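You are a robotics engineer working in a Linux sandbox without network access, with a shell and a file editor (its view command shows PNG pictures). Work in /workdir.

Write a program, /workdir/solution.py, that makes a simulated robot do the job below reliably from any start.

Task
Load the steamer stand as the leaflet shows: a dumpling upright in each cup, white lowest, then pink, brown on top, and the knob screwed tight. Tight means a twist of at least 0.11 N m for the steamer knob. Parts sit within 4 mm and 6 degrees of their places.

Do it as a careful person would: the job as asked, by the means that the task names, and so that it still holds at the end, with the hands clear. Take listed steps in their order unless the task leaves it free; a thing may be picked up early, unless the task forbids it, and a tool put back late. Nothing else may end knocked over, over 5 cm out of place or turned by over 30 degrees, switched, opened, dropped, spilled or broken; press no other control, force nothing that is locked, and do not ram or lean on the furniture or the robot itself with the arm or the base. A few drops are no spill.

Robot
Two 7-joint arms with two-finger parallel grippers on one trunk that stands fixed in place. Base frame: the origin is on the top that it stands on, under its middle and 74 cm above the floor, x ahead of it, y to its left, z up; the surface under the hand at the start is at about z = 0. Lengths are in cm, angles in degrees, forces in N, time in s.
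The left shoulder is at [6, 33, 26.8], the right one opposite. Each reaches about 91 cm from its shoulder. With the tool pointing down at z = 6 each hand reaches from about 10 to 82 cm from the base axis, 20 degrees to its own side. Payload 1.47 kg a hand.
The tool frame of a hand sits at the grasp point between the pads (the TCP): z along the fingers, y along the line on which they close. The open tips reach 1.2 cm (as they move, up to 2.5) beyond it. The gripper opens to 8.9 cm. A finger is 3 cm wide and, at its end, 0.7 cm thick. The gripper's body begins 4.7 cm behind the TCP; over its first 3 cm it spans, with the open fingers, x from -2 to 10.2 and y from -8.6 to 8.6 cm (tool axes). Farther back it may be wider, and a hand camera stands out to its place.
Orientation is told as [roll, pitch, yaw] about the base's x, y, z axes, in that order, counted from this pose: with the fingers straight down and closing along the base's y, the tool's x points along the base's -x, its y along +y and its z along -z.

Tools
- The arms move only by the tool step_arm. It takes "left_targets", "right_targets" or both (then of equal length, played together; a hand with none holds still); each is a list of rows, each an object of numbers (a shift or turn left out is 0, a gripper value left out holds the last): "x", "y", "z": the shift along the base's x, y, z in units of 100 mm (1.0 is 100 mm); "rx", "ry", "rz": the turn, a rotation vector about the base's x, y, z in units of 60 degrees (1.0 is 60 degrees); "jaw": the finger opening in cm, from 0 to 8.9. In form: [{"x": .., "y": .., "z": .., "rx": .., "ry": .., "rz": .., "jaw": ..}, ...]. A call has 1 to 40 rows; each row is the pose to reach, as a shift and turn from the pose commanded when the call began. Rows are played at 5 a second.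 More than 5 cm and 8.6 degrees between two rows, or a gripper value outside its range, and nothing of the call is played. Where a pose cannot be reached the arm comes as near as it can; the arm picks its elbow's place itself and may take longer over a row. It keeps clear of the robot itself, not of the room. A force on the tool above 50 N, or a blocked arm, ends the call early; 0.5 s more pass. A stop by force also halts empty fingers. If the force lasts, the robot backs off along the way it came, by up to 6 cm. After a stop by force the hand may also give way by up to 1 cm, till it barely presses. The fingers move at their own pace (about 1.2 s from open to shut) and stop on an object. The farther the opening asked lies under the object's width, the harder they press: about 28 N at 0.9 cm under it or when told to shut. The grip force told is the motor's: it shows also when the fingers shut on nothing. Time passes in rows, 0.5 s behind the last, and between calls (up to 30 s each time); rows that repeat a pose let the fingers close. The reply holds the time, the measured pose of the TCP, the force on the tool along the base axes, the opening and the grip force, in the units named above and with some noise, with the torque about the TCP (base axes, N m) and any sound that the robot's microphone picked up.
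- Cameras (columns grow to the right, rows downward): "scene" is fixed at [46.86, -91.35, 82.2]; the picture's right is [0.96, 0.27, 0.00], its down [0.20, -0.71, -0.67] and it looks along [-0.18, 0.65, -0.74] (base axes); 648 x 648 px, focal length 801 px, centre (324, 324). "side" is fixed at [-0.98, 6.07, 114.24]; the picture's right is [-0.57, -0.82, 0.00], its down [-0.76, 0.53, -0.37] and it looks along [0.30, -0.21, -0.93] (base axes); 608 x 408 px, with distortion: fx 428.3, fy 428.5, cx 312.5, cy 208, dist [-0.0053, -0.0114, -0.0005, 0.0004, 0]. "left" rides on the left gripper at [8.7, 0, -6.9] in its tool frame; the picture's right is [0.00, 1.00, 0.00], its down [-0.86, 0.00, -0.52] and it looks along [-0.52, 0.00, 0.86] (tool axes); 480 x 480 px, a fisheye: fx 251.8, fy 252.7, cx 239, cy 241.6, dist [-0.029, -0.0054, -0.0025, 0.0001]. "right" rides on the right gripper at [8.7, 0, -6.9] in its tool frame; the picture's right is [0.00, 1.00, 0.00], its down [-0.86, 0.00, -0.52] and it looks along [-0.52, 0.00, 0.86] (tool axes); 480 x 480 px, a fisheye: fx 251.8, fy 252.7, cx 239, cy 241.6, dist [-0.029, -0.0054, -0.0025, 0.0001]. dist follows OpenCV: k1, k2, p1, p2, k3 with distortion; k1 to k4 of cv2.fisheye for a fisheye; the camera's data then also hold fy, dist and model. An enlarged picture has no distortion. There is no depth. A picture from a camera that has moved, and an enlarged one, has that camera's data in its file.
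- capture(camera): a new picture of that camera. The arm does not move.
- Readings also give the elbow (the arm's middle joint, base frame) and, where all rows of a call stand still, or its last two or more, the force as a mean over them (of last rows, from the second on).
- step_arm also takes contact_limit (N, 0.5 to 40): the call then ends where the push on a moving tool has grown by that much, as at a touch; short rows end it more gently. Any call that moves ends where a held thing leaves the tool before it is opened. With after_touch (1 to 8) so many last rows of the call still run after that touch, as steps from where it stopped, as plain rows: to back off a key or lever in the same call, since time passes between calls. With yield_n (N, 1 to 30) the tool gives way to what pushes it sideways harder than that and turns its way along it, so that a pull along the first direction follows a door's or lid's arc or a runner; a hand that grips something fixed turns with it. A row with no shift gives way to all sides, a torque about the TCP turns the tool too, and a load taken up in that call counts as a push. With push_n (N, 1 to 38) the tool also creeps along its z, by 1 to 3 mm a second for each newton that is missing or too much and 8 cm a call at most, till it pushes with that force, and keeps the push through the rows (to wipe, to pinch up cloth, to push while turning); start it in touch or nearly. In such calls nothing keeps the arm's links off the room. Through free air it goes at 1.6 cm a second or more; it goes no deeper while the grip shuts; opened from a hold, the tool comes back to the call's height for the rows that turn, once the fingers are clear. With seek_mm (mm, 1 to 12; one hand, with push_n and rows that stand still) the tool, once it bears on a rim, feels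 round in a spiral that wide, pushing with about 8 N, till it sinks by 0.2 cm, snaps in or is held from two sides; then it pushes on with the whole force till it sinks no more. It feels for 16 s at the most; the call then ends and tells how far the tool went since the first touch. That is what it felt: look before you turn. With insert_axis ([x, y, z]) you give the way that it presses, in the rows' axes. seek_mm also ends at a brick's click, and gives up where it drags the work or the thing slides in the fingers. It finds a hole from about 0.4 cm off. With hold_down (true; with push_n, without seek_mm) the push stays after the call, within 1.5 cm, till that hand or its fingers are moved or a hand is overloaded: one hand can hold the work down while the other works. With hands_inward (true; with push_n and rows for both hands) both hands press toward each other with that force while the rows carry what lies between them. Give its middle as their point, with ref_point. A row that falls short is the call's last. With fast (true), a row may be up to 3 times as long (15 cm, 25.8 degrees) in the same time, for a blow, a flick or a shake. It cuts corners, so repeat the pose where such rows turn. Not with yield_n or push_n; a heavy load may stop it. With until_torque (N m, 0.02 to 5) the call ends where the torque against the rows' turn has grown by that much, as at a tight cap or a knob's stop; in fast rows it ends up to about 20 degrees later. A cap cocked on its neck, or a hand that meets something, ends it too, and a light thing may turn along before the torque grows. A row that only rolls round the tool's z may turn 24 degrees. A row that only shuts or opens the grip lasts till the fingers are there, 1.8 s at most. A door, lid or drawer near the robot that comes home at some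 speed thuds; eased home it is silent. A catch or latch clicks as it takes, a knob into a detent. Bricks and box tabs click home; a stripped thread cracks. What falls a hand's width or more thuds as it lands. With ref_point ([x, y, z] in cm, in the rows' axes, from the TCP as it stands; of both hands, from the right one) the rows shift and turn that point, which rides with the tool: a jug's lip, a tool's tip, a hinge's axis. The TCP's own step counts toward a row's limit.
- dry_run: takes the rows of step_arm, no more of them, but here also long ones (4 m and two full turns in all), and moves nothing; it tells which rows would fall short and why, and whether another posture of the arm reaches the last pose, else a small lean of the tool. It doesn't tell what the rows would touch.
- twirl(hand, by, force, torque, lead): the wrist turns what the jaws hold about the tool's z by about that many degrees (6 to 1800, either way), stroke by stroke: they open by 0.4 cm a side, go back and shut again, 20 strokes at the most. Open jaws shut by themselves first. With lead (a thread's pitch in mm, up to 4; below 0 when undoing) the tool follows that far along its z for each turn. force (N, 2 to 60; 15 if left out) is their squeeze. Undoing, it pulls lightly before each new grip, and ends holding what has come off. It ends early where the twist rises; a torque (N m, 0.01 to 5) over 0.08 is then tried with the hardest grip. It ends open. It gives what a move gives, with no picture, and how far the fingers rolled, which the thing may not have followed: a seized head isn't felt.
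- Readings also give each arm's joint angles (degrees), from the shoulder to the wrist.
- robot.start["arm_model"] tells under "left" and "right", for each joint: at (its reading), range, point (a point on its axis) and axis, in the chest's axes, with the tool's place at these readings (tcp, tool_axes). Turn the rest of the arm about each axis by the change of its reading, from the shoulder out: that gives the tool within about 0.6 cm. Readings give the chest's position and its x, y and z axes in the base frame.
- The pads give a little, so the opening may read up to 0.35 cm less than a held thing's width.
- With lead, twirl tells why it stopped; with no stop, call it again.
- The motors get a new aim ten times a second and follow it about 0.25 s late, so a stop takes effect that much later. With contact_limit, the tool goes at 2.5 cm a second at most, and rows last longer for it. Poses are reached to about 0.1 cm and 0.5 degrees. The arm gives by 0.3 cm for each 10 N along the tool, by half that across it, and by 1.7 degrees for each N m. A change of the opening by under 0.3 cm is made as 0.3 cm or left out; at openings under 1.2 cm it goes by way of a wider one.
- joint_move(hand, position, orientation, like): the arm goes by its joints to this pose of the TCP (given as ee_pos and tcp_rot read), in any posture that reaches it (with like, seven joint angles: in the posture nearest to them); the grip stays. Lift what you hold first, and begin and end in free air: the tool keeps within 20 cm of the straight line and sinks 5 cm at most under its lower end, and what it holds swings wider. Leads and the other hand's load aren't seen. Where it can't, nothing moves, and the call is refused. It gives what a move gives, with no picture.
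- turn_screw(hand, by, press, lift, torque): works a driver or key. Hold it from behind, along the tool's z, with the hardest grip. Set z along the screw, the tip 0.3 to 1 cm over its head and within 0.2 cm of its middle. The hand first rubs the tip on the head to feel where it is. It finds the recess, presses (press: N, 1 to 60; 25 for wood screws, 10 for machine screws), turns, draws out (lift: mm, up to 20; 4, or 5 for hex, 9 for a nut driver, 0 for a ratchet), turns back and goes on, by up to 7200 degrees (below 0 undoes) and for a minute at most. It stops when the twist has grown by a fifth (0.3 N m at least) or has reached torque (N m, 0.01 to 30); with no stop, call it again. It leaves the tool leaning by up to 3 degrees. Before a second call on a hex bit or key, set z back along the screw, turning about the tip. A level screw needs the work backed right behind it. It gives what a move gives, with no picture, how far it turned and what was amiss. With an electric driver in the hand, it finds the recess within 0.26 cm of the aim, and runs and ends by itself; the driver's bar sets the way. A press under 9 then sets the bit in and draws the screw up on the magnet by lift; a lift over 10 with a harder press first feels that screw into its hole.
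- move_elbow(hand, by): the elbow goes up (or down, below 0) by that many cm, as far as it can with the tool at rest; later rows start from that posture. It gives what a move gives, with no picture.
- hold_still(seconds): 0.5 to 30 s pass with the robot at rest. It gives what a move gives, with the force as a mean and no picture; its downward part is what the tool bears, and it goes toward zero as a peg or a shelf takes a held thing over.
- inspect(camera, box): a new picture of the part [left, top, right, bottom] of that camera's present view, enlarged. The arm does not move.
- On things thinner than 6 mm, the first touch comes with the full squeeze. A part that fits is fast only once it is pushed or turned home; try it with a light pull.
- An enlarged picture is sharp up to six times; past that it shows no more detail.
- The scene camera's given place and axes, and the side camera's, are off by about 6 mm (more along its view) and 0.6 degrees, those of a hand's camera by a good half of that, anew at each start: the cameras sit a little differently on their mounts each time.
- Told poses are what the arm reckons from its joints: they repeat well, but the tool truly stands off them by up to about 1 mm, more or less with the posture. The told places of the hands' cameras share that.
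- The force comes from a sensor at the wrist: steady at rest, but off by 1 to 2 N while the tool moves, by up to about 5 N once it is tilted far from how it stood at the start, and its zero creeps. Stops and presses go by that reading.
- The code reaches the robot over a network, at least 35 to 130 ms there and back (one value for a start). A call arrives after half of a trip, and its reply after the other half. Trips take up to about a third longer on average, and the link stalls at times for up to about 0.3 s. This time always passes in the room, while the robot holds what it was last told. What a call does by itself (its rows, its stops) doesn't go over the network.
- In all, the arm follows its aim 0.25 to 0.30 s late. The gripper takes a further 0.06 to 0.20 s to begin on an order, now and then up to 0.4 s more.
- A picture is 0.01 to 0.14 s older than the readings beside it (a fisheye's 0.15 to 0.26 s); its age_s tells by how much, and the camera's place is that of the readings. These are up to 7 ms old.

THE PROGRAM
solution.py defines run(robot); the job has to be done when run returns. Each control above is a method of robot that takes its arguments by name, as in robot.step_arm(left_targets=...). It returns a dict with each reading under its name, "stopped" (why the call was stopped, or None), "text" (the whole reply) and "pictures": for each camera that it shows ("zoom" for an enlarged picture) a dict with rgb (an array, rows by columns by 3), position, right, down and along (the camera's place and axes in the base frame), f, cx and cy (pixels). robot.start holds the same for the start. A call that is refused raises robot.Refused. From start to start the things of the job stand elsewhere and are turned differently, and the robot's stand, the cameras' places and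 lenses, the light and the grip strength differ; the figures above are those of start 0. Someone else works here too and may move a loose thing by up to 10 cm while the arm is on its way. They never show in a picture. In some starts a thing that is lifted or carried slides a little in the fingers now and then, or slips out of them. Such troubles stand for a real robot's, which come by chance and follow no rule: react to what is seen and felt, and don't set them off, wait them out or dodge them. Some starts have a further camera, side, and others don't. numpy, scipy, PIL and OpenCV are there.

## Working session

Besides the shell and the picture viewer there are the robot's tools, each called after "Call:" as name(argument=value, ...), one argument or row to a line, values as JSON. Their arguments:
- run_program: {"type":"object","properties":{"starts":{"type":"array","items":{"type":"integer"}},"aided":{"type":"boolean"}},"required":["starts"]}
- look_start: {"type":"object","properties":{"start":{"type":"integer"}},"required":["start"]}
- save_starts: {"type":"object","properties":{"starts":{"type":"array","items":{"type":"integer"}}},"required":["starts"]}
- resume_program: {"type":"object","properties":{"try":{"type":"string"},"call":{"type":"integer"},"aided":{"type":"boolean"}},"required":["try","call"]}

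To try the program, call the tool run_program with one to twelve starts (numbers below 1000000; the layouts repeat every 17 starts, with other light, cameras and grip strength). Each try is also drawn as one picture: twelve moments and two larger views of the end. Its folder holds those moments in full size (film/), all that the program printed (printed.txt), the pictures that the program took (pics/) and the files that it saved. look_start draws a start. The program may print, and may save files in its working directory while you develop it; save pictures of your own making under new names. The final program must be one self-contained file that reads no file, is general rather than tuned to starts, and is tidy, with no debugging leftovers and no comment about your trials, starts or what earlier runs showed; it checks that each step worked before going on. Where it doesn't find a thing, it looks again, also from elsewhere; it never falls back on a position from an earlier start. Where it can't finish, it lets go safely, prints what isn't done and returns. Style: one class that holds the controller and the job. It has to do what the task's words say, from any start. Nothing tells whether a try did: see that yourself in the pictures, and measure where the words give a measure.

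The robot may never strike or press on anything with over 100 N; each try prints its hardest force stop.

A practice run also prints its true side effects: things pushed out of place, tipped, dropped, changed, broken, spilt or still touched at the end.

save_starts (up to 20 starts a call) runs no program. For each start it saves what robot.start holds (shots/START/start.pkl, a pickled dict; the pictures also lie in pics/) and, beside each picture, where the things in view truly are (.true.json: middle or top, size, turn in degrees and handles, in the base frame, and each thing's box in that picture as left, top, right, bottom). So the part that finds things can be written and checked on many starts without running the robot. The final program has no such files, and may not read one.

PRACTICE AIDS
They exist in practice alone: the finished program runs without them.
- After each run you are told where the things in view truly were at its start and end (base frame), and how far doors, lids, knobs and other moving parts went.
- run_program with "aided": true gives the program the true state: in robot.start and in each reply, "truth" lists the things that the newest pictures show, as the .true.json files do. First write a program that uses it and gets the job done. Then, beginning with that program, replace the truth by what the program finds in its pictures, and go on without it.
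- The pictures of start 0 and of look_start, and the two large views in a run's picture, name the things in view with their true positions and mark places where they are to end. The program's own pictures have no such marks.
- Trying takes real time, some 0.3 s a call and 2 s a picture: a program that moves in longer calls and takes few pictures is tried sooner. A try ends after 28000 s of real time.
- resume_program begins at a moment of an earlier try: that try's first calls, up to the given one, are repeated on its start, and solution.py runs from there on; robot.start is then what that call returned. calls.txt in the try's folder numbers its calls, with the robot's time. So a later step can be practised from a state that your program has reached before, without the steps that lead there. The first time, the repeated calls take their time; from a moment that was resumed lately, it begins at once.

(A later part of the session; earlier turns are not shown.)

```bash
cd /workdir; cat src/40_kin.py src/50_plan.py src/60_move.py
```

```text
    # ------------------------------------------------------------------ kinematics

    def read_arm_model(self, hand):
        """Joint places and axes with all joints at zero, and the links' balls."""
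        model = self.robot.start["arm_model"][hand]
        chest = np.array(self.robot.start["chest position"])
        points = np.array(model["point"] + [model["tcp"]]) + chest
        axes, tool = unit(model["axis"]), np.array(model["tool_axes"]).T
        for j in range(6, -1, -1):
            back = Rotation.from_rotvec(-axes[j] * model["at"][j], degrees=True).as_matrix()
            points[j + 1:] = (points[j + 1:] - points[j]) @ back.T + points[j]
            axes[j + 1:] = axes[j + 1:] @ back.T
            tool = back @ tool
        about = np.abs(axes).argmax(1)
        origins = np.vstack([points[0], points[:7]])
        rows = [(link, balls(*row) + [*(points[0] - origins[link]), 0]) for link, *row in LINKS]
        limits = np.array(model["range"], float)
        limits[5, 0] = 0
        return dict(points=points, about=about, sign=np.sign(axes[range(7), about]), tool=np.round(tool),
                    limits=limits, balls=np.vstack([b for _, b in rows]),
                    link=np.concatenate([[link] * len(b) for link, b in rows]))

    def frames(self, hand, q):
        """Axes and origins of the base, the seven links and the tool for postures q."""
        arm, q = self.arm[hand], np.atleast_2d(q)
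        axes, origin = np.empty((len(q), 9, 3, 3)), np.empty((len(q), 9, 3))
        axes[:, 0], origin[:, :2] = np.eye(3), arm["points"][0]
        for j in range(7):
            axes[:, j + 1] = axes[:, j] @ turn(arm["about"][j], arm["sign"][j] * q[:, j])
            origin[:, j + 2] = origin[:, j + 1] + axes[:, j + 1] @ (arm["points"][j + 1] - arm["points"][j])
        axes[:, 8] = axes[:, 7] @ arm["tool"]
        return axes, origin

    def tool_at(self, hand, q):
        axes, origin = self.frames(hand, q)
        return origin[:, 8], axes[:, 8]

    def jacobian(self, hand, axes, origin):
        arm = self.arm[hand]
        spin = np.stack([axes[:, j, :, arm["about"][j]] * arm["sign"][j] for j in range(7)], 1)
        shift = np.cross(spin, origin[:, 8:] - origin[:, 1:8]) / 30
        return np.concatenate([shift, spin], 2).transpose(0, 2, 1)

    def postures(self, hand, places, rots, step=8.0):
        """Closed-form postures for tool poses, sampled over the last joint: (pose index, joints)."""
        arm = self.arm[hand]
        pts, last = arm["points"], np.arange(-168, 168.1, step)
        upper, fore = pts[3] - pts[0], pts[4] - pts[3]
        places, rots = np.reshape(places, (-1, 3)), np.reshape(rots, (-1, 3, 3))
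        index, q7 = np.repeat(np.arange(len(places)), len(last)), np.tile(last, len(places))
        r6 = rots[index] @ arm["tool"].T @ turn(2, -q7)
        wrist = places[index] - pts[0] - r6 @ (pts[7] - pts[4])
        bend = ((wrist ** 2).sum(1) - upper @ upper - fore @ fore) / (2 * np.sqrt((upper @ upper) * (fore @ fore)))
        q4 = np.degrees(np.arccos(np.clip(bend, -1, 1)) + np.arctan2(upper[0], upper[2]) - np.arctan2(fore[0], fore[2]))
        elbow = turn(1, q4)
        w, w3, f3 = unit(wrist), unit(upper + elbow @ fore), elbow[:, :, 2]
        along, n3 = (w3 * f3).sum(1), unit(np.cross(w3, f3))
        # The forearm lies on a cone about the line to the wrist, square to the sixth axis.
        lean = (r6[:, :, 1] * w).sum(1)
        u = unit(r6[:, :, 1] - w * lean[:, None])
        cos = -along * lean / np.sqrt(np.maximum((1 - along ** 2) * (1 - lean ** 2), 1e-12))
        sin = np.sqrt(np.maximum(1 - cos ** 2, 0))
        valid, found = (abs(bend) < 1) & (abs(cos) < 1), []
        for side in (-1, 1):
            n = np.cross(w, u * cos[:, None] + side * np.cross(w, u) * sin[:, None])
            r3 = np.stack([w, n, np.cross(w, n)], 2) @ np.stack([w3, n3, np.cross(w3, n3)], 1)
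            rest = (r3 @ elbow).transpose(0, 2, 1) @ r6
            q1, q3, q5, q6 = np.degrees(np.arctan2(
                [r3[:, 1, 2], r3[:, 2, 1], -rest[:, 0, 1], -rest[:, 2, 0]],
                [r3[:, 0, 2], -r3[:, 2, 0], rest[:, 1, 1], rest[:, 2, 2]]))
            q2 = np.degrees(np.arccos(np.clip(r3[:, 2, 2], -1, 1)))
            found += [np.c_[q1, q2, q3, q4, q5, q6, q7], np.c_[wrap(q1 + 180), -q2, wrap(q3 + 180), q4, q5, q6, q7]]
        q = np.vstack(found) * arm["sign"]
        keep = np.tile(valid, 4) & (self.joint_room(hand, q) > 0)
        return np.tile(index, 4)[keep], q[keep]

    def joint_room(self, hand, q):
        """Degrees left before a joint comes near its stop."""
        limits = self.arm[hand]["limits"]
        return np.minimum(q - limits[:, 0], limits[:, 1] - q).min(-1) - 5

    def follow(self, hand, q, shift, steps):
        """Postures that the arm passes through when the tool is shifted along a line."""
        q = np.array(np.atleast_2d(q), float)
        start, rot = self.tool_at(hand, q)
        trail, off = [q], np.zeros(len(q))
        for k in range(1, steps + 1):
            for _ in range(3):
                axes, origin = self.frames(hand, q)
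                miss = np.c_[(start + np.asarray(shift) * k / steps - origin[:, 8]) / 30,
                             np.cross(axes[:, 8], rot, axis=1).sum(2) / 2]
                jac = self.jacobian(hand, axes, origin)
                gain = np.linalg.solve(jac @ jac.transpose(0, 2, 1) + 1e-4 * np.eye(6), miss[..., None])
                q = q + np.degrees(jac.transpose(0, 2, 1) @ gain)[..., 0]
            off = np.maximum(off, np.linalg.norm(miss, axis=1) * 30)
            trail.append(q)
        return np.stack(trail, 1), off < 0.1

    def awkwardness(self, hand, q):
        """Cost of postures: a low elbow, joints near their stops, nearness to a singularity."""
        axes, origin = self.frames(hand, q)
        jac = self.jacobian(hand, axes, origin)
        agility = np.sqrt(np.maximum(np.linalg.eigvalsh(jac @ jac.transpose(0, 2, 1))[:, 0], 0))
        return (np.maximum(45 - origin[:, 4, 2], 0) / 12 + np.maximum(15 - self.joint_room(hand, q), 0) / 15
                + np.maximum(0.22 - agility, 0) * 15 + (abs(q[:, 2]) + abs(q[:, 4])) / 200)


    # ------------------------------------------------------------------ keeping clear

    def posts(self, skip):
        """What stands on the table, as upright cylinders (x, y, radius, top)."""
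        rows = [(0.0, 0.0, 5.5, 8.0)]
        for thing in self.things:
            if any(thing is other for other in (*skip, self.held)):
                continue
            x, y, z = thing["place"]
            if thing["kind"] == "plate":
                rows += [(x, y, PLATE_RADIUS, z + DECK), (x, y, HUB_RADIUS, z + HUB_TOP)]
            elif thing["kind"] == "stand":
                rows += [(x, y, FOOT_RADIUS, 0.6), (x, y, ROD_RADIUS, ROD_TOP)]
            else:
                height, radius = PROFILES[thing["kind"]].max(0)
                rows.append((x, y, radius, z + height))
        return np.array(rows)

    def gap_to_room(self, p):
        """Distance of points from the furniture, the leaflet and the robot's mast."""
        gap = np.full(p.shape[:-1], 99.0)
        for low, high in self.blocks:
            out = np.maximum(np.asarray(low) - p, p - np.asarray(high))
            gap = np.minimum(gap, np.linalg.norm(np.maximum(out, 0), axis=-1) + np.minimum(out.max(-1), 0))
        if self.leaflet is None:
            return gap
        corner, axes = self.leaflet
        x, y, z = np.moveaxis((p - corner) @ axes, -1, 0)
        face = np.maximum((z * LEAFLET_RISE[0] - x * LEAFLET_RISE[2]) / np.linalg.norm(LEAFLET_RISE), z - LEAFLET_RISE[2])
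        return np.minimum(gap, outside(np.maximum(-y, y - LEAFLET_WIDTH), face) - 0.5)

    def gap_to_pedestal(self, p):
        """Distance of points from the base of the working arm."""
        x, y, z = np.moveaxis(p[..., None, :] - self.arm[self.hand]["points"][0] * [1, 1, 0], -1, 0)
        ahead, radius, bottom, top = PEDESTAL.T
        return outside(np.hypot(x - ahead, y) - radius, np.maximum(bottom - z, z - top)).min(-1)

    def gap_to_all(self, p, skip=()):
        return np.minimum(np.minimum(self.gap_to_things(p, skip), self.gap_to_room(p)), self.gap_to_pedestal(p))

    def elbow_room(self, spots, skip=()):
        """How far spots on the table lie from everything, as seen from above."""
        return np.minimum(self.gap_to_all(spots + 0.5 * UP, skip), self.gap_to_pedestal(spots + 5 * UP))

    def gap_to_things(self, p, skip=()):
        """Distance of points from the loose things and the tray's rim."""
        gap = np.full(p.shape[:-1], 99.0)
        low = p[..., 2] < ROD_TOP + 9
        x, y, z = p[low].T
        posts = self.posts(skip)
        side = np.hypot(x[:, None] - posts[:, 0], y[:, None] - posts[:, 1]) - posts[:, 2]
        above = z[:, None] - posts[:, 3]
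        if self.tray is not None:
            side = np.c_[side, abs(self.outside_tray(p[low]) + TRAY_RIM[0] / 2) - TRAY_RIM[0] / 2]
            above = np.c_[above, z - TRAY_RIM[1]]
        gap[low] = outside(side, above).min(1)
        return gap

    def outside_tray(self, p):
        centre, axes = self.tray
        out = abs((p - centre) @ axes)[..., :2] - TRAY_HALF + TRAY_CORNER
        return np.linalg.norm(np.maximum(out, 0), axis=-1) + np.minimum(out.max(-1), 0) - TRAY_CORNER

    def arm_balls(self, hand, q, tool):
        """Centres (postures, balls, 3), radii and links of the arm with the tool's balls."""
        axes, origin = self.frames(hand, q)
        link = np.r_[self.arm[hand]["link"], np.full(len(tool), 8)]
        local = np.vstack([self.arm[hand]["balls"], tool])
        return np.einsum("nbij,bj->nbi", axes[:, link], local[:, :3]) + origin[:, link], local[:, 3], link

    def arm_gap(self, hand, q, tool):
        """Spare room of the arm's links from the room, and of links and tool from the robot itself."""
        p, r, link = self.arm_balls(hand, q, tool)

        def between(a, ra, b, rb):
            square = (a ** 2).sum(2)[:, :, None] + (b ** 2).sum(2)[:, None] - 2 * a @ b.transpose(0, 2, 1)
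            return (np.sqrt(np.maximum(square, 0)) - ra[:, None] - rb).min((1, 2))

        limbs = (link >= 2) & (link < 8)
        near = np.minimum(np.minimum(self.gap_to_room(p[:, limbs]), self.gap_to_things(p[:, limbs])), p[:, limbs, 2] - 4)
        gaps = [(near - r[limbs]).min(1) - 1.5]
        for a, b in (((0, 1, 2), (5, 6, 7)), ((0,), (3, 4)), ((1, 2, 3, 4), (8,))):
            a, b = np.isin(link, a), np.isin(link, b)
            gaps.append(between(p[:, a], r[a], p[:, b], r[b]) - 0.5)
        wrist, camera = link == 5, (link == 8) & (np.r_[np.zeros(len(r) - len(tool)), tool[:, 0]] > 7)
        gaps.append(between(p[:, wrist], r[wrist], p[:, camera], r[camera]) - 0.5)
        other = "left" if hand == "right" else "right"
        po, ro, _ = self.arm_balls(other, self.joints(other), hand_balls(8.9))
        big, mine = ro > 1.1, (link >= 2) & (r > 0.85)
        gaps.append(between(p[:, mine], r[mine], po[:, big], ro[big]) - 3.0)
        return np.min(gaps, 0)

    # ------------------------------------------------------------------ planning

    def stations(self, foot, offset, rots, rise, opening, kind, skip=(), slack=0.15):
        """Ways to bring the hand down from rise (a vector) until its point offset lies at foot, best first.

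        Each way holds its cost, the tool's axes (one of rots) and the postures at its two ends.
        """
        hand, places = self.hand, foot - rots @ offset
        tool = hand_balls(opening)
        p = tool[:, :3] @ rots.transpose(0, 2, 1) + places[:, None]
        p = p[:, None] + np.array([0, 0.15, 0.35, 0.65, 1])[:, None, None] * rise
        snug = (self.gap_to_all(p, skip) - tool[:, 3]).min((1, 2))
        usable = np.flatnonzero(snug > slack)
        index, q = self.postures(hand, places[usable], rots[usable])
        if not len(q):
            return []
        index = usable[index]
        tool = np.vstack([tool, body_balls(kind, offset, rots[0].T)])
        cost = self.awkwardness(hand, q) + crowding(self.arm_gap(hand, q, tool[tool[:, 3] > 0.85]), 2.5)
        best = [k for i in usable for k in np.flatnonzero(index == i)[np.argsort(cost[index == i])[:4]] if cost[k] < 9]
        if not best:
            return []
        trail, tracks = self.follow(hand, q[best], rise, 5)
        flat = trail.reshape(-1, 7)
        cost = (self.awkwardness(hand, flat) + crowding(self.arm_gap(hand, flat, tool), 2.5)
                + 99 * (self.joint_room(hand, flat) < 0)).reshape(len(best), -1).max(1)
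        cost += 2 * crowding(snug[index[best]] - slack, 1.4) + 99 * ~tracks + abs(np.diff(trail, axis=1)).max((1, 2)) / 40
        return [dict(cost=cost[k], rot=rots[index[best[k]]], low=trail[k, 0], q=trail[k, -1], offset=offset, rise=rise)
                for k in np.argsort(cost) if cost[k] < 12]

    def travel_gap(self, hand, q, lean=180):
        """Spare room of arm, hand and load on their way over the table; the load may lean so far."""
        tool = hand_balls(self.opening(hand))
        tool = np.vstack([tool[tool[:, 3] > 0.75], [[0, s * (self.opening(hand) / 2 + 0.3), 1.2, 1.7] for s in (-1, 1)]])
        place, rot = self.tool_at(hand, q)
        gap = 99.0
        if self.held is not None and hand == self.hand:
            load = body_balls(self.held["kind"], *self.held["in_hand"])
            tool = np.vstack([tool, load[:26]])
            gap = lean - tilt_of(rot @ self.held["in_hand"][1])
        p = tool[:, :3] @ rot.transpose(0, 2, 1) + place[:, None]
        near = np.minimum(self.gap_to_all(p), p[..., 2] - self.clutter)
        return np.minimum(np.minimum((near - tool[:, 3]).min(1) - 2.0, self.arm_gap(hand, q, tool) - 1.0), gap)

    def route(self, hand, start, goal, barred, lean):
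        """A chain of postures from start to goal whose joint-wise legs are clear, or None.

        A tree of legs grows from each end until the two meet. Close to an end, the way may be as
        tight as it is there.
        """
        ends = np.array([start, goal])
        slack, spots = np.minimum(self.travel_gap(hand, ends) - 0.1, 0), self.tool_at(hand, ends)[0]

        def advance(a, b):
            """The part of the leg from a to b that is clear, from 0 to 1."""
            if any(abs(np.array([a, b]) - legs).max() < 3 for leg in barred for legs in (leg, leg[::-1])):
                return 0.0
            q = np.linspace(a, b, int(abs(b - a).max() / 2.0) + 3)
            for k in range(0, len(q), 24):
                away = np.linalg.norm(self.tool_at(hand, q[k:k + 24])[0][:, None] - spots, axis=2)
                tight = self.travel_gap(hand, q[k:k + 24], lean) < (slack * np.clip(1.5 - away / 8, 0, 1)).min(1)
                if tight.any():
                    return max(k + tight.argmax() - 2, 0) / (len(q) - 1)
            return 1.0

        def nearest(tree, q):
            return min(tree, key=lambda chain: np.linalg.norm((chain[-1] - q) * [2, 2, 1.5, 1.5, 1, 1, 0.5]))

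        trees, limits = [[[start]], [[goal]]], self.arm[hand]["limits"]
        for attempt in range(300):
            side = attempt % 2
            chain = trees[side][-1]
            if attempt:
                if attempt <= 8:
                    aim = self.follow(hand, chain[-1], 5 * UP, 2)[0][0, -1]
                else:
                    aim = self.rng.normal(ends[side] + self.rng.random() * (ends[1 - side] - ends[side]), self.rng.uniform(15, 60))
                    chain = nearest(trees[side], aim)
                aim = np.clip(aim, limits[:, 0] + 6, limits[:, 1] - 6)
                part = advance(chain[-1], aim)
                if part == 0:
                    continue
                chain = chain + [chain[-1] + part * (aim - chain[-1])]
                trees[side].append(chain)
            other = nearest(trees[1 - side], chain[-1]) if attempt > 8 else trees[1 - side][-1]
            if advance(chain[-1], other[-1]) == 1:
                rest = (chain + other[::-1])[::1 - 2 * side]
                short = [rest.pop(0)]
                while rest:
                    k = next((k for k in range(len(rest) - 1, 0, -1) if advance(short[-1], rest[k]) == 1), 0)
                    short, rest = short + [rest[k]], rest[k + 1:]
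                return short
        return None

    # ------------------------------------------------------------------ moving

    def call(self, name, **arguments):
        reply = getattr(self.robot, name)(**arguments)
        self.state.update(reply)
        return reply

    def joints(self, hand):
        return np.array(self.state[hand + "_joint angles"])

    def opening(self, hand):
        return self.state[hand + "_opening"]

    def pose(self, hand):
        rot = Rotation.from_euler("xyz", self.state[hand + "_tcp_rot"], degrees=True).as_matrix()
        return np.array(self.state[hand + "_ee_pos"]), rot @ TOOL_DOWN

    def travel(self, hand, goal):
        """Go to a posture by the joints, round whatever is in the way; False if there is no way."""
        barred = []
        while len(barred) < 4:
            chain = self.route(hand, self.joints(hand), goal, barred, 50)
            if chain is None and self.held is not None:
                chain = self.route(hand, self.joints(hand), goal, barred, 180)
            if chain is None:
                break
            try:
                for leg in zip(chain, chain[1:]):
                    self.swing(hand, *leg)
                return True
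            except self.robot.Refused:
                barred.append(np.array(leg))
        return False

    def travel_to_any(self, hand, q):
        """Go to the easiest of several postures."""
        if len(q):
            cost = (self.awkwardness(hand, q) + crowding(self.travel_gap(hand, q), 2.0)
                    + np.linalg.norm(q - self.joints(hand), axis=1) / 250)
            for k in np.argsort(cost)[:12:4]:
                if cost[k] < 6 and self.travel(hand, q[k]):
                    return
        raise Setback("the %s arm cannot get there" % hand)

    def swing(self, hand, start, goal):
        """One joint-wise leg, halved until the tool keeps near the straight line."""
        if abs(goal - start).max() < 0.5:
            return
        places, rots = self.tool_at(hand, np.linspace(start, goal, 13))
        if (np.linalg.norm(places - np.linspace(places[0], places[-1], 13), axis=1).max() > 14
                or places[:, 2].min() < places[[0, -1], 2].min() - 3):
            self.swing(hand, start, (start + goal) / 2)
            self.swing(hand, (start + goal) / 2, goal)
            return
        angles = Rotation.from_matrix(rots[-1] @ TOOL_DOWN).as_euler("xyz", degrees=True)
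        reply = self.call("joint_move", hand=hand, position=places[-1].tolist(), orientation=angles.tolist(),
                          like=goal.tolist())
        if reply["stopped"]:
            raise Setback("the %s arm was stopped: %s" % (hand, reply["stopped"]))

    def rows(self, shift, spin=(0, 0, 0), pace=2.0, twist=5.0, rest=0):
        """Rows along a straight line, pace cm and twist degrees apart; spin is a rotation vector."""
        count = int(max(1, np.ceil(np.linalg.norm(shift) / pace), np.ceil(np.linalg.norm(spin) / twist)))
        count = min(count, 40 - rest)
        whole = np.r_[np.asarray(shift) / 10, np.asarray(spin) / 60]
        return [dict(zip(("x", "y", "z", "rx", "ry", "rz"), (whole * min(k / count, 1)).tolist()))
                for k in range(1, count + rest + 1)]

    def step(self, rows, **options):
        """Play rows with the working hand; True if the call ended early."""
        return bool(self.call("step_arm", **{self.hand + "_targets": rows}, **options)["stopped"])

    def glide(self, place, rot=None, pace=2.0, twist=5.0, rest=0, **options):
        """Move the working hand along a straight line to a pose; True if a touch that was asked for ended it."""
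        here, facing = self.pose(self.hand)
        spin = np.zeros(3) if rot is None else Rotation.from_matrix(rot @ facing.T).as_rotvec(degrees=True)
        stopped = self.step(self.rows(place - here, spin, pace, twist, rest), **options)
        if stopped and not options:
            raise Setback("the hand was stopped: " + self.state["stopped"])
        if not stopped and np.linalg.norm(self.pose(self.hand)[0] - place) > 0.6:
            raise Setback("the hand fell short of its aim")
        return stopped

    def shift(self, by, **options):
        return self.glide(self.pose(self.hand)[0] + by, **options)

    def set_jaw(self, opening):
        """Drive the fingers to an opening and wait until they are at rest."""
        for _ in range(8):
            before = self.opening(self.hand)
            if not self.step([{"jaw": float(opening)}]) and abs(self.opening(self.hand) - before) < 0.07:
                break

    def settle(self):
        self.call("hold_still", seconds=0.5)
```

```bash
cd /workdir; cat src/70_look.py src/80_map.py
```

```text
    # ------------------------------------------------------------------ pictures

    def as_view(self, picture):
        """A picture of the working hand's camera with its corrected pose and its edges."""
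        told = np.array([picture["right"], picture["down"], picture["along"]])
        view = dict(told=(np.array(picture["position"]), Rotation.from_matrix(told).as_matrix()),
                    focal=np.array([picture["f"], picture.get("fy", picture["f"])]),
                    centre=np.array([picture["cx"], picture["cy"]]), fisheye=picture.get("dist"),
                    rgb=picture["rgb"], tool=self.pose(self.hand), opening=self.opening(self.hand),
                    joints={hand: self.joints(hand) for hand in self.arm}, **edge_field(tones(picture["rgb"])))
        return self.corrected(view, self.mount)

    @staticmethod
    def corrected(view, mount):
        """The view with its told pose shifted and turned by mount, in the camera's axes."""
        place, axes = view["told"]
        return dict(view, place=place + mount[:3] @ axes, axes=spun(mount[3:]) @ axes)

    def camera_at(self, place, rot):
        """The wide view that the working hand's camera has with the tool at this pose."""
        was, faced = self.wide["tool"]
        told, axes = self.wide["told"]
        carry = rot @ faced.T
        return self.corrected(dict(self.wide, told=(place + carry @ (told - was), axes @ carry.T)), self.mount)

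    def capture(self):
        return self.as_view(self.call("capture", camera=self.hand)["pictures"][self.hand])

    def enlarge(self, centre, radius):
        """A picture of a ball's worth of the scene, enlarged unless it is wide already."""
        view = self.camera_at(*self.pose(self.hand))
        sideways = np.linalg.svd([centre - view["place"]])[2][1:]
        pixels = project(view, centre + ring(radius, np.arange(0, 360, 30))[:, :2] @ sideways)
        half = max(np.ptp(pixels, axis=0).max() / 2, 30)
        if half > 135:
            return self.capture()
        middle = np.clip((pixels.min(0) + pixels.max(0)) / 2, half, np.array(view["rgb"].shape[1::-1]) - half)
        box = [int(round(v)) for v in (*(middle - half), *(middle + half))]
        return self.as_view(self.call("inspect", camera=self.hand, box=box)["pictures"]["zoom"])

    def go_and_look(self, spot, height, tilt, back=0.0, azimuths=range(0, 360, 15)):
        """Bring the camera to a height over spot, back cm aside, with the hand leaning by tilt."""
        rots = leaning(np.array(azimuths), tilt)
        was, faced = self.wide["tool"]
        eyes = np.r_[spot[:2], 0] + ring(back, azimuths, height)
        _, q = self.postures(self.hand, eyes - rots @ (faced.T @ (self.wide["told"][0] - was)), rots)
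        self.travel_to_any(self.hand, q)

    def unhidden(self, view, points, things):
        """Which points the view shows past the robot, the room and these things."""
        cover = [body_balls(thing["kind"], thing["place"], thing["rot"]) for thing in things]
        for hand, q in view["joints"].items():
            centres, radii, _ = self.arm_balls(hand, q, hand_balls(view["opening"] if hand == self.hand else 8.9))
            cover.append(np.c_[centres[0], radii])
        cover = np.vstack(cover) - [*view["place"], 0]
        cover = cover[np.linalg.norm(cover[:, :3], axis=1) > cover[:, 3] + 1.5]
        away, sight = np.linalg.norm(cover[:, :3], axis=1), unit(points - view["place"])
        along, length = sight @ cover[:, :3].T, np.linalg.norm(points - view["place"], axis=-1, keepdims=True)
        hit = (along > 0) & (along < length) & (away ** 2 - along ** 2 < (cover[:, 3] + 0.02 * away) ** 2)
        way = points[..., None, :] - sight[..., None, :] * np.minimum(np.arange(0, 25, 4.0), length)[..., None]
        return ~hit.any(-1) & (self.gap_to_room(way).min(-1) > -0.5) & in_picture(view, points)

    # ------------------------------------------------------------------ measuring

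    def fit(self, thing, views, freedom, reach, calibrate=False):
        """Fit a thing's outline to the edges in views: its foot, its axes and the mean agreement.

        The columns of freedom are the likely shifts and turns (6 rows), about its foot. With
        calibrate, the camera's place on its mount is fitted too.
        """
        others = [other for other in self.things if other is not thing and other["kind"] != "stand"
                  and other.get("tier", 9) >= thing.get("tier", 0) + (other["kind"] == "plate")]
        loose = np.array([0.4, 0.4, 0.7, 0.4, 0.4, 0.4] if calibrate else [])
        x = np.zeros(len(loose) + freedom.shape[1])

        def unpack(x):
            change = freedom @ x[len(loose):]
            mount = self.mount + x[:6] * loose if calibrate else self.mount
            foot, rot = thing["place"] + change[:3], spun(change[3:]) @ thing["rot"]
            seen = [self.corrected(view, mount) for view in views]
            return mount, foot, rot, [(view, *outline(thing["kind"], foot, rot, view["place"])) for view in seen]

        def misfit(x):
            off = np.concatenate([((project(view, points) - pixels) * normals).sum(1) for (view, points, _), (pixels, normals, _)
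                                  in zip(unpack(x)[3], edges)]) * 3 / reach
            return np.r_[weights * np.sign(off) * np.sqrt(np.log1p(off ** 2)), x * 0.7]

        while reach > 0.1:
            edges = [nearest_edges(*shown, reach) for shown in unpack(x)[3]]
            visible = np.concatenate([self.unhidden(view, points, others) for view, points, _ in unpack(x)[3]])
            weights = visible * np.concatenate([weight for *_, weight in edges])
            x = least_squares(misfit, x, method="lm", diff_step=1e-4, max_nfev=150).x
            reach *= 0.7
        self.mount, foot, rot, shown = unpack(x)
        support = np.concatenate([np.max([agreement(view, points + nudge, tangents) for nudge in
                                          np.outer([-0.06, 0, 0.06], [1, 1, 1])[:, None] * unit(np.cross(tangents, points - view["place"]))], 0)
                                  for view, points, tangents in shown])
        return foot, rot, (support * visible).sum() / max(visible.sum(), 0.25 * len(visible))

    def slide(self, thing, view, reach, yaws=(0,)):
        """The thing shifted over the table, and turned, to where its outline suits the view best."""
        shifts = grid((-reach, reach + 0.01), (-reach, reach + 0.01), 0.1).reshape(-1, 1, 3)
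        best = (-9, thing)
        for yaw in yaws:
            rot = turn(2, yaw) @ thing["rot"]
            points, tangents = outline(thing["kind"], thing["place"], rot, view["place"])
            keep = in_picture(view, points)
            if keep.any():
                score = agreement(view, points[keep] + shifts, tangents[keep]).mean(1)
                if score.max() > best[0]:
                    best = score.max(), dict(thing, place=thing["place"] + shifts[score.argmax(), 0], rot=rot)
        return best[1]

    def measure(self, thing, view=None, reach=1.0, yaws=(0,)):
        """Look at a standing thing and bring its pose up to date; False if it is not there."""
        size = {"plate": PLATE_RADIUS, "stand": FOOT_RADIUS}.get(thing["kind"], 2.2)
        view = view or self.enlarge(thing["place"] + 1.4 * UP, size + reach)
        before = dict(thing)
        thing.update(self.slide(thing, view, reach, yaws))
        freedom = np.diag([0.5, 0.5, 0.02, 0, 0, 10])[:, [0, 1, 2, 5] if thing["kind"] == "plate" else [0, 1]]
        thing["place"], thing["rot"], support = self.fit(thing, [view], freedom, 0.3)
        self.note("measure", thing, view, support)
        if support < 0.45:
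            thing.update(before)
        return support >= 0.45

    def measure_held(self, view=None, standing=False):
        """Look at the thing in the fingers and bring its pose there up to date; False if it is gone."""
        thing, (tool, axes) = self.held, self.pose(self.hand)
        thing["place"], thing["rot"] = self.held_pose()
        plate = thing["kind"] == "plate"
        view = view or self.enlarge(thing["place"] + 1.5 * UP, 9 if plate else 3)
        pinch = tool + axes[:, 2] * 1.5 - thing["place"]
        turns = [(axes[:, 1], 3 if plate else 2)] + [(axes[:, 0], 0.5), (thing["rot"][:, 2], 3)] * plate
        level = np.cross(axes[:, 1], UP)
        shifts = [0.1 * axes[:, 1]] + ([0.2 * level, 0.2 * UP] if plate else [0.2 * level] if standing else [0.3 * UP])
        freedom = np.array([np.r_[shift, 0, 0, 0] for shift in shifts]
                           + [np.r_[np.cross(pinch, axis * np.radians(size)), axis * size] for axis, size in turns]).T
        foot, rot, support = self.fit(thing, [view], freedom, 0.6)
        self.note("held", dict(thing, place=foot, rot=rot), view, support)
        if support >= 0.4:
            thing.update(place=foot, rot=rot, in_hand=((foot - tool) @ axes, axes.T @ rot))
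        return support >= 0.4

    def note(self, *what):
        pass

    def calibrate(self):
        """Find how the camera sits on its mount, from a plate seen from several sides."""
        plate = min(self.loose("plate"), key=lambda thing: apart(thing["place"], (34, -12)), default=None)
        if plate is None:
            raise Setback("no plate is in sight")
        views, toward = [], heading(self.arm[self.hand]["points"][0] - plate["place"])
        for height, tilt, back, side, spread in ((26, -20, -3, 0, 180), (23, 0, 9, -110, 30), (23, 0, 9, 0, 30),
                                                 (23, 0, 9, 110, 30), (16, 35, 16, 0, 180)):
            try:
                self.go_and_look(plate["place"], height, tilt, back, toward + side + np.arange(-spread, spread + 1, 15))
            except Setback:
                continue
            self.settle()
            views.append(self.enlarge(plate["place"] + DECK * UP, PLATE_RADIUS + 1))
        if len(views) < 3:
            raise Setback("the camera cannot be brought round a plate")
        self.mount = np.zeros(6)
        plate["place"], plate["rot"], support = self.fit(plate, views, np.diag([1, 1, 0.01, 0, 0, 10])[:, [0, 1, 2, 5]], 1.1, True)
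        self.note("calibrate", plate, views, support)
        if support < 0.5:
            self.mount = np.zeros(6)
            raise Setback("the plate did not stay still while the camera was calibrated")

    # ------------------------------------------------------------------ mapping the table

    def survey(self, scatter=0.0):
        """Wide pictures of the whole table from above."""
        views = []
        for eye in ((20, -5), (42, -5), (36, -33), (38, -56), (18, -60)):
            try:
                self.go_and_look(eye + self.rng.uniform(-scatter, scatter, 2), 46 - scatter, -20,
                                 azimuths=range(-120, -40, 15) if eye[1] < -50 else range(0, 360, 15))
            except Setback:
                continue
            views.append(self.capture())
        if not views:
            raise Setback("the arm cannot get above the table")
        return views

    def map_room(self, views):
        """Find the leaflet and the counter, and with them the wall and the shelf."""
        views = [self.corrected(view, self.mount) for view in views]

        def best(kind, places, yaws):
            places, found = places.reshape(-1, 1, 3), []
            for rot in turn(2, yaws):
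                points, tangents = outline(kind, places, rot, None)
                score = sum((agreement(view, points, tangents) * in_picture(view, points)
                             * (project(view, points)[..., 1] < 0.62 * len(view["rgb"]))).mean(1) for view in views)
                found.append((score.max(), places[score.argmax(), 0], rot))
            score, place, rot = max(found, key=lambda row: row[0])
            self.note("room", kind, score, place)
            if score < 0.6:
                raise Setback("the %s was not found" % kind)
            return place, rot

        x, y, _ = best("leaflet", grid((45, 66), (-75, -20), 0.4), [0])[0]
        leaflet = best("leaflet", grid((x - 2, x + 2), (y - 2, y + 2), 0.2), np.arange(-5, 5.1))
        x, y, _ = best("counter", grid((5, 25), (y - 36, y - 15), 0.3), [0])[0]
        wall = leaflet[0][0] + LEAFLET_RISE[0] + 3.5
        self.leaflet = leaflet
        self.blocks = MAST + [((wall, -300, 0), (200, 300, 200)), ((x - 0.3, -300, 0), (200, y + 0.4, COUNTER_TOP + 0.2)),
                              ((wall - 26, -300, 44), (200, y - 3, 200))]

    def overhead(self, views, z):
        """The views laid over each other on the level z: edge directions, and colours against the table's."""
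        field = tone = total = 0
        cells, coarse = MAP + z * UP, MAP[2::5, 2::5] + z * UP
        stack = [thing for thing in self.things if "tier" in thing and thing["place"][2] > z]
        for view in views:
            view = self.corrected(view, self.mount)
            weight = self.unhidden(view, coarse, stack) * np.clip(unit(view["place"] - coarse)[..., 2] - 0.55, 0, 1) ** 2
            weight = cv2.resize(weight.astype(np.float32), MAP.shape[1::-1])[..., None]
            seen = tones(sample(view["rgb"], project(view, cells)))
            if (weight > 0.02).any():
                field = field + edge_field(seen)["direction"] * weight
                tone = tone + (seen - np.median(seen[weight[..., 0] > 0.02], 0)) * weight
                total = total + weight
        return field / (total + 0.005), tone / (total + 1e-6)

    def map_things(self, views):
        """Find the stand, the tray and everything that is not on the stand yet."""
        def turned(field, cell):
            window = cv2.getRectSubPix(field[..., 0], (91, 91), (float(cell[1]), float(cell[0]))), cv2.getRectSubPix(
                field[..., 1], (91, 91), (float(cell[1]), float(cell[0])))
            rots = turn(2, np.arange(0, 90, 3.0))
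            cups = circles(*[(x, y, 0, CUP_RADIUS, 60) for x, y, _ in CUPS])
            return max(rots, key=lambda rot: match(np.dstack(window), cups[0] @ rot.T, cups[1] @ rot.T)[45, 45])

        def discs_in(field, circle):
            bases = [np.zeros(3)] + [arm["points"][0] for arm in self.arm.values()]
            return [cell for cell in peaks(match(field, *circle), 4, 0.48) if min(apart(MAP[cell], base) for base in bases) > 10]

        rim = circles((0, 0, 0, PLATE_RADIUS - 0.05, 200))
        top = self.plates[-1] if self.plates else None
        field = self.overhead(views, top["place"][2] + DECK if top else FOOT_TOP)[0]
        cells = discs_in(field, rim if top else circles((0, 0, 0, FOOT_RADIUS, 200)))
        if top:
            cells = sorted((cell for cell in cells if apart(MAP[cell], top["place"]) < 12),
                           key=lambda cell: apart(MAP[cell], top["place"]))
        if not cells:
            raise Setback("the stand was not found")
        if top:
            spin = wrap(heading(turned(field, cells[0])[:, 0]) - heading(top["rot"][:, 0]), 90)
            self.shift_stack(top["place"], MAP[cells[0]], spin if abs(spin) > 4 else 0)
        else:
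            self.stand = dict(kind="stand", place=MAP[cells[0]], rot=np.eye(3), tier=-1)
            self.things = [self.stand]
        self.things = [thing for thing in self.things if "tier" in thing]

        field, tone = self.overhead(views, DECK)
        for cell in discs_in(field, rim):
            if len(self.plates) + len(self.loose("plate")) < 3 and apart(MAP[cell], self.stand["place"]) > 8:
                self.things.append(dict(kind="plate", place=MAP[cell], rot=turned(field, cell)))
        discs = [(thing["place"], PLATE_RADIUS if thing["kind"] == "plate" else FOOT_RADIUS)
                 for thing in self.things if thing["kind"] in EDGES]
        border = max(place[1] + radius for place, radius in discs) if self.border is None else self.border

        self.tray = None
        leaf = cv2.morphologyEx((tone[..., 1] < -0.3).astype(np.uint8), cv2.MORPH_OPEN, np.ones((5, 5)))
        count, labels, stats, _ = cv2.connectedComponentsWithStats(leaf)
        if count > 1 and stats[1:, 4].max() * MAP_PITCH ** 2 > 200:
            centre, size, yaw = cv2.minAreaRect(MAP[labels == 1 + stats[1:, 4].argmax()][:, :2].astype(np.float32))
            self.tray = np.r_[centre, 0], turn(2, yaw + 90 * (size[1] > size[0]))

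        score = np.maximum(*[match(field, *circles((0, 0, 0, radius, 48))) for radius in (1.5, 1.72)])
        tone = cv2.GaussianBlur(tone, (0, 0), 0.55 / MAP_PITCH)
        for cell in peaks(score, 2, 0.4):
            kind, off = likeness(tone[cell])
            if (off < 2.2 - 0.9 * (score[cell] < 0.55) and MAP[cell][1] < border
                    and all(apart(MAP[cell], place) > radius + 0.3 for place, radius in discs)
                    and sum(thing["kind"] == kind for thing in self.things) < (1 if kind == "knob" else 4)):
                self.things.append(dict(kind=kind, place=self.on_ground(MAP[cell]), rot=np.eye(3)))
        self.note("map", views)

    def fence_off(self):
        """Whatever stands to the left of the steamer's parts belongs to someone else: keep off it."""
        if len(self.loose("plate")) < 3:
            raise Setback("not all plates are in sight")
        self.border = max(plate["place"][1] for plate in self.loose("plate")) + PLATE_RADIUS + 0.5
        self.blocks = self.blocks + [((8, self.border, 0), (80, 200, 9)), ((self.leaflet[0][0], self.border + 3, 0), (80, 200, 27))]
        self.clutter = HUB_TOP

    def on_ground(self, place):
        """The place at the height of what lies under it."""
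        return np.r_[place[:2], TRAY_FLOOR if self.tray and self.outside_tray(place) < -1 else 0]

    def loose(self, kind):
        return [thing for thing in self.things if thing["kind"] == kind and "tier" not in thing]

    def shift_stack(self, was, now, spin, but=None):
        """Move the stand and its load as its axis went from was to now and it turned by spin."""
        for thing in self.things:
            if "tier" in thing and thing is not but:
                thing["place"] = np.r_[now[:2], was[2]] + turn(2, spin) @ (thing["place"] - was)
                thing["rot"] = turn(2, spin) @ thing["rot"]
```

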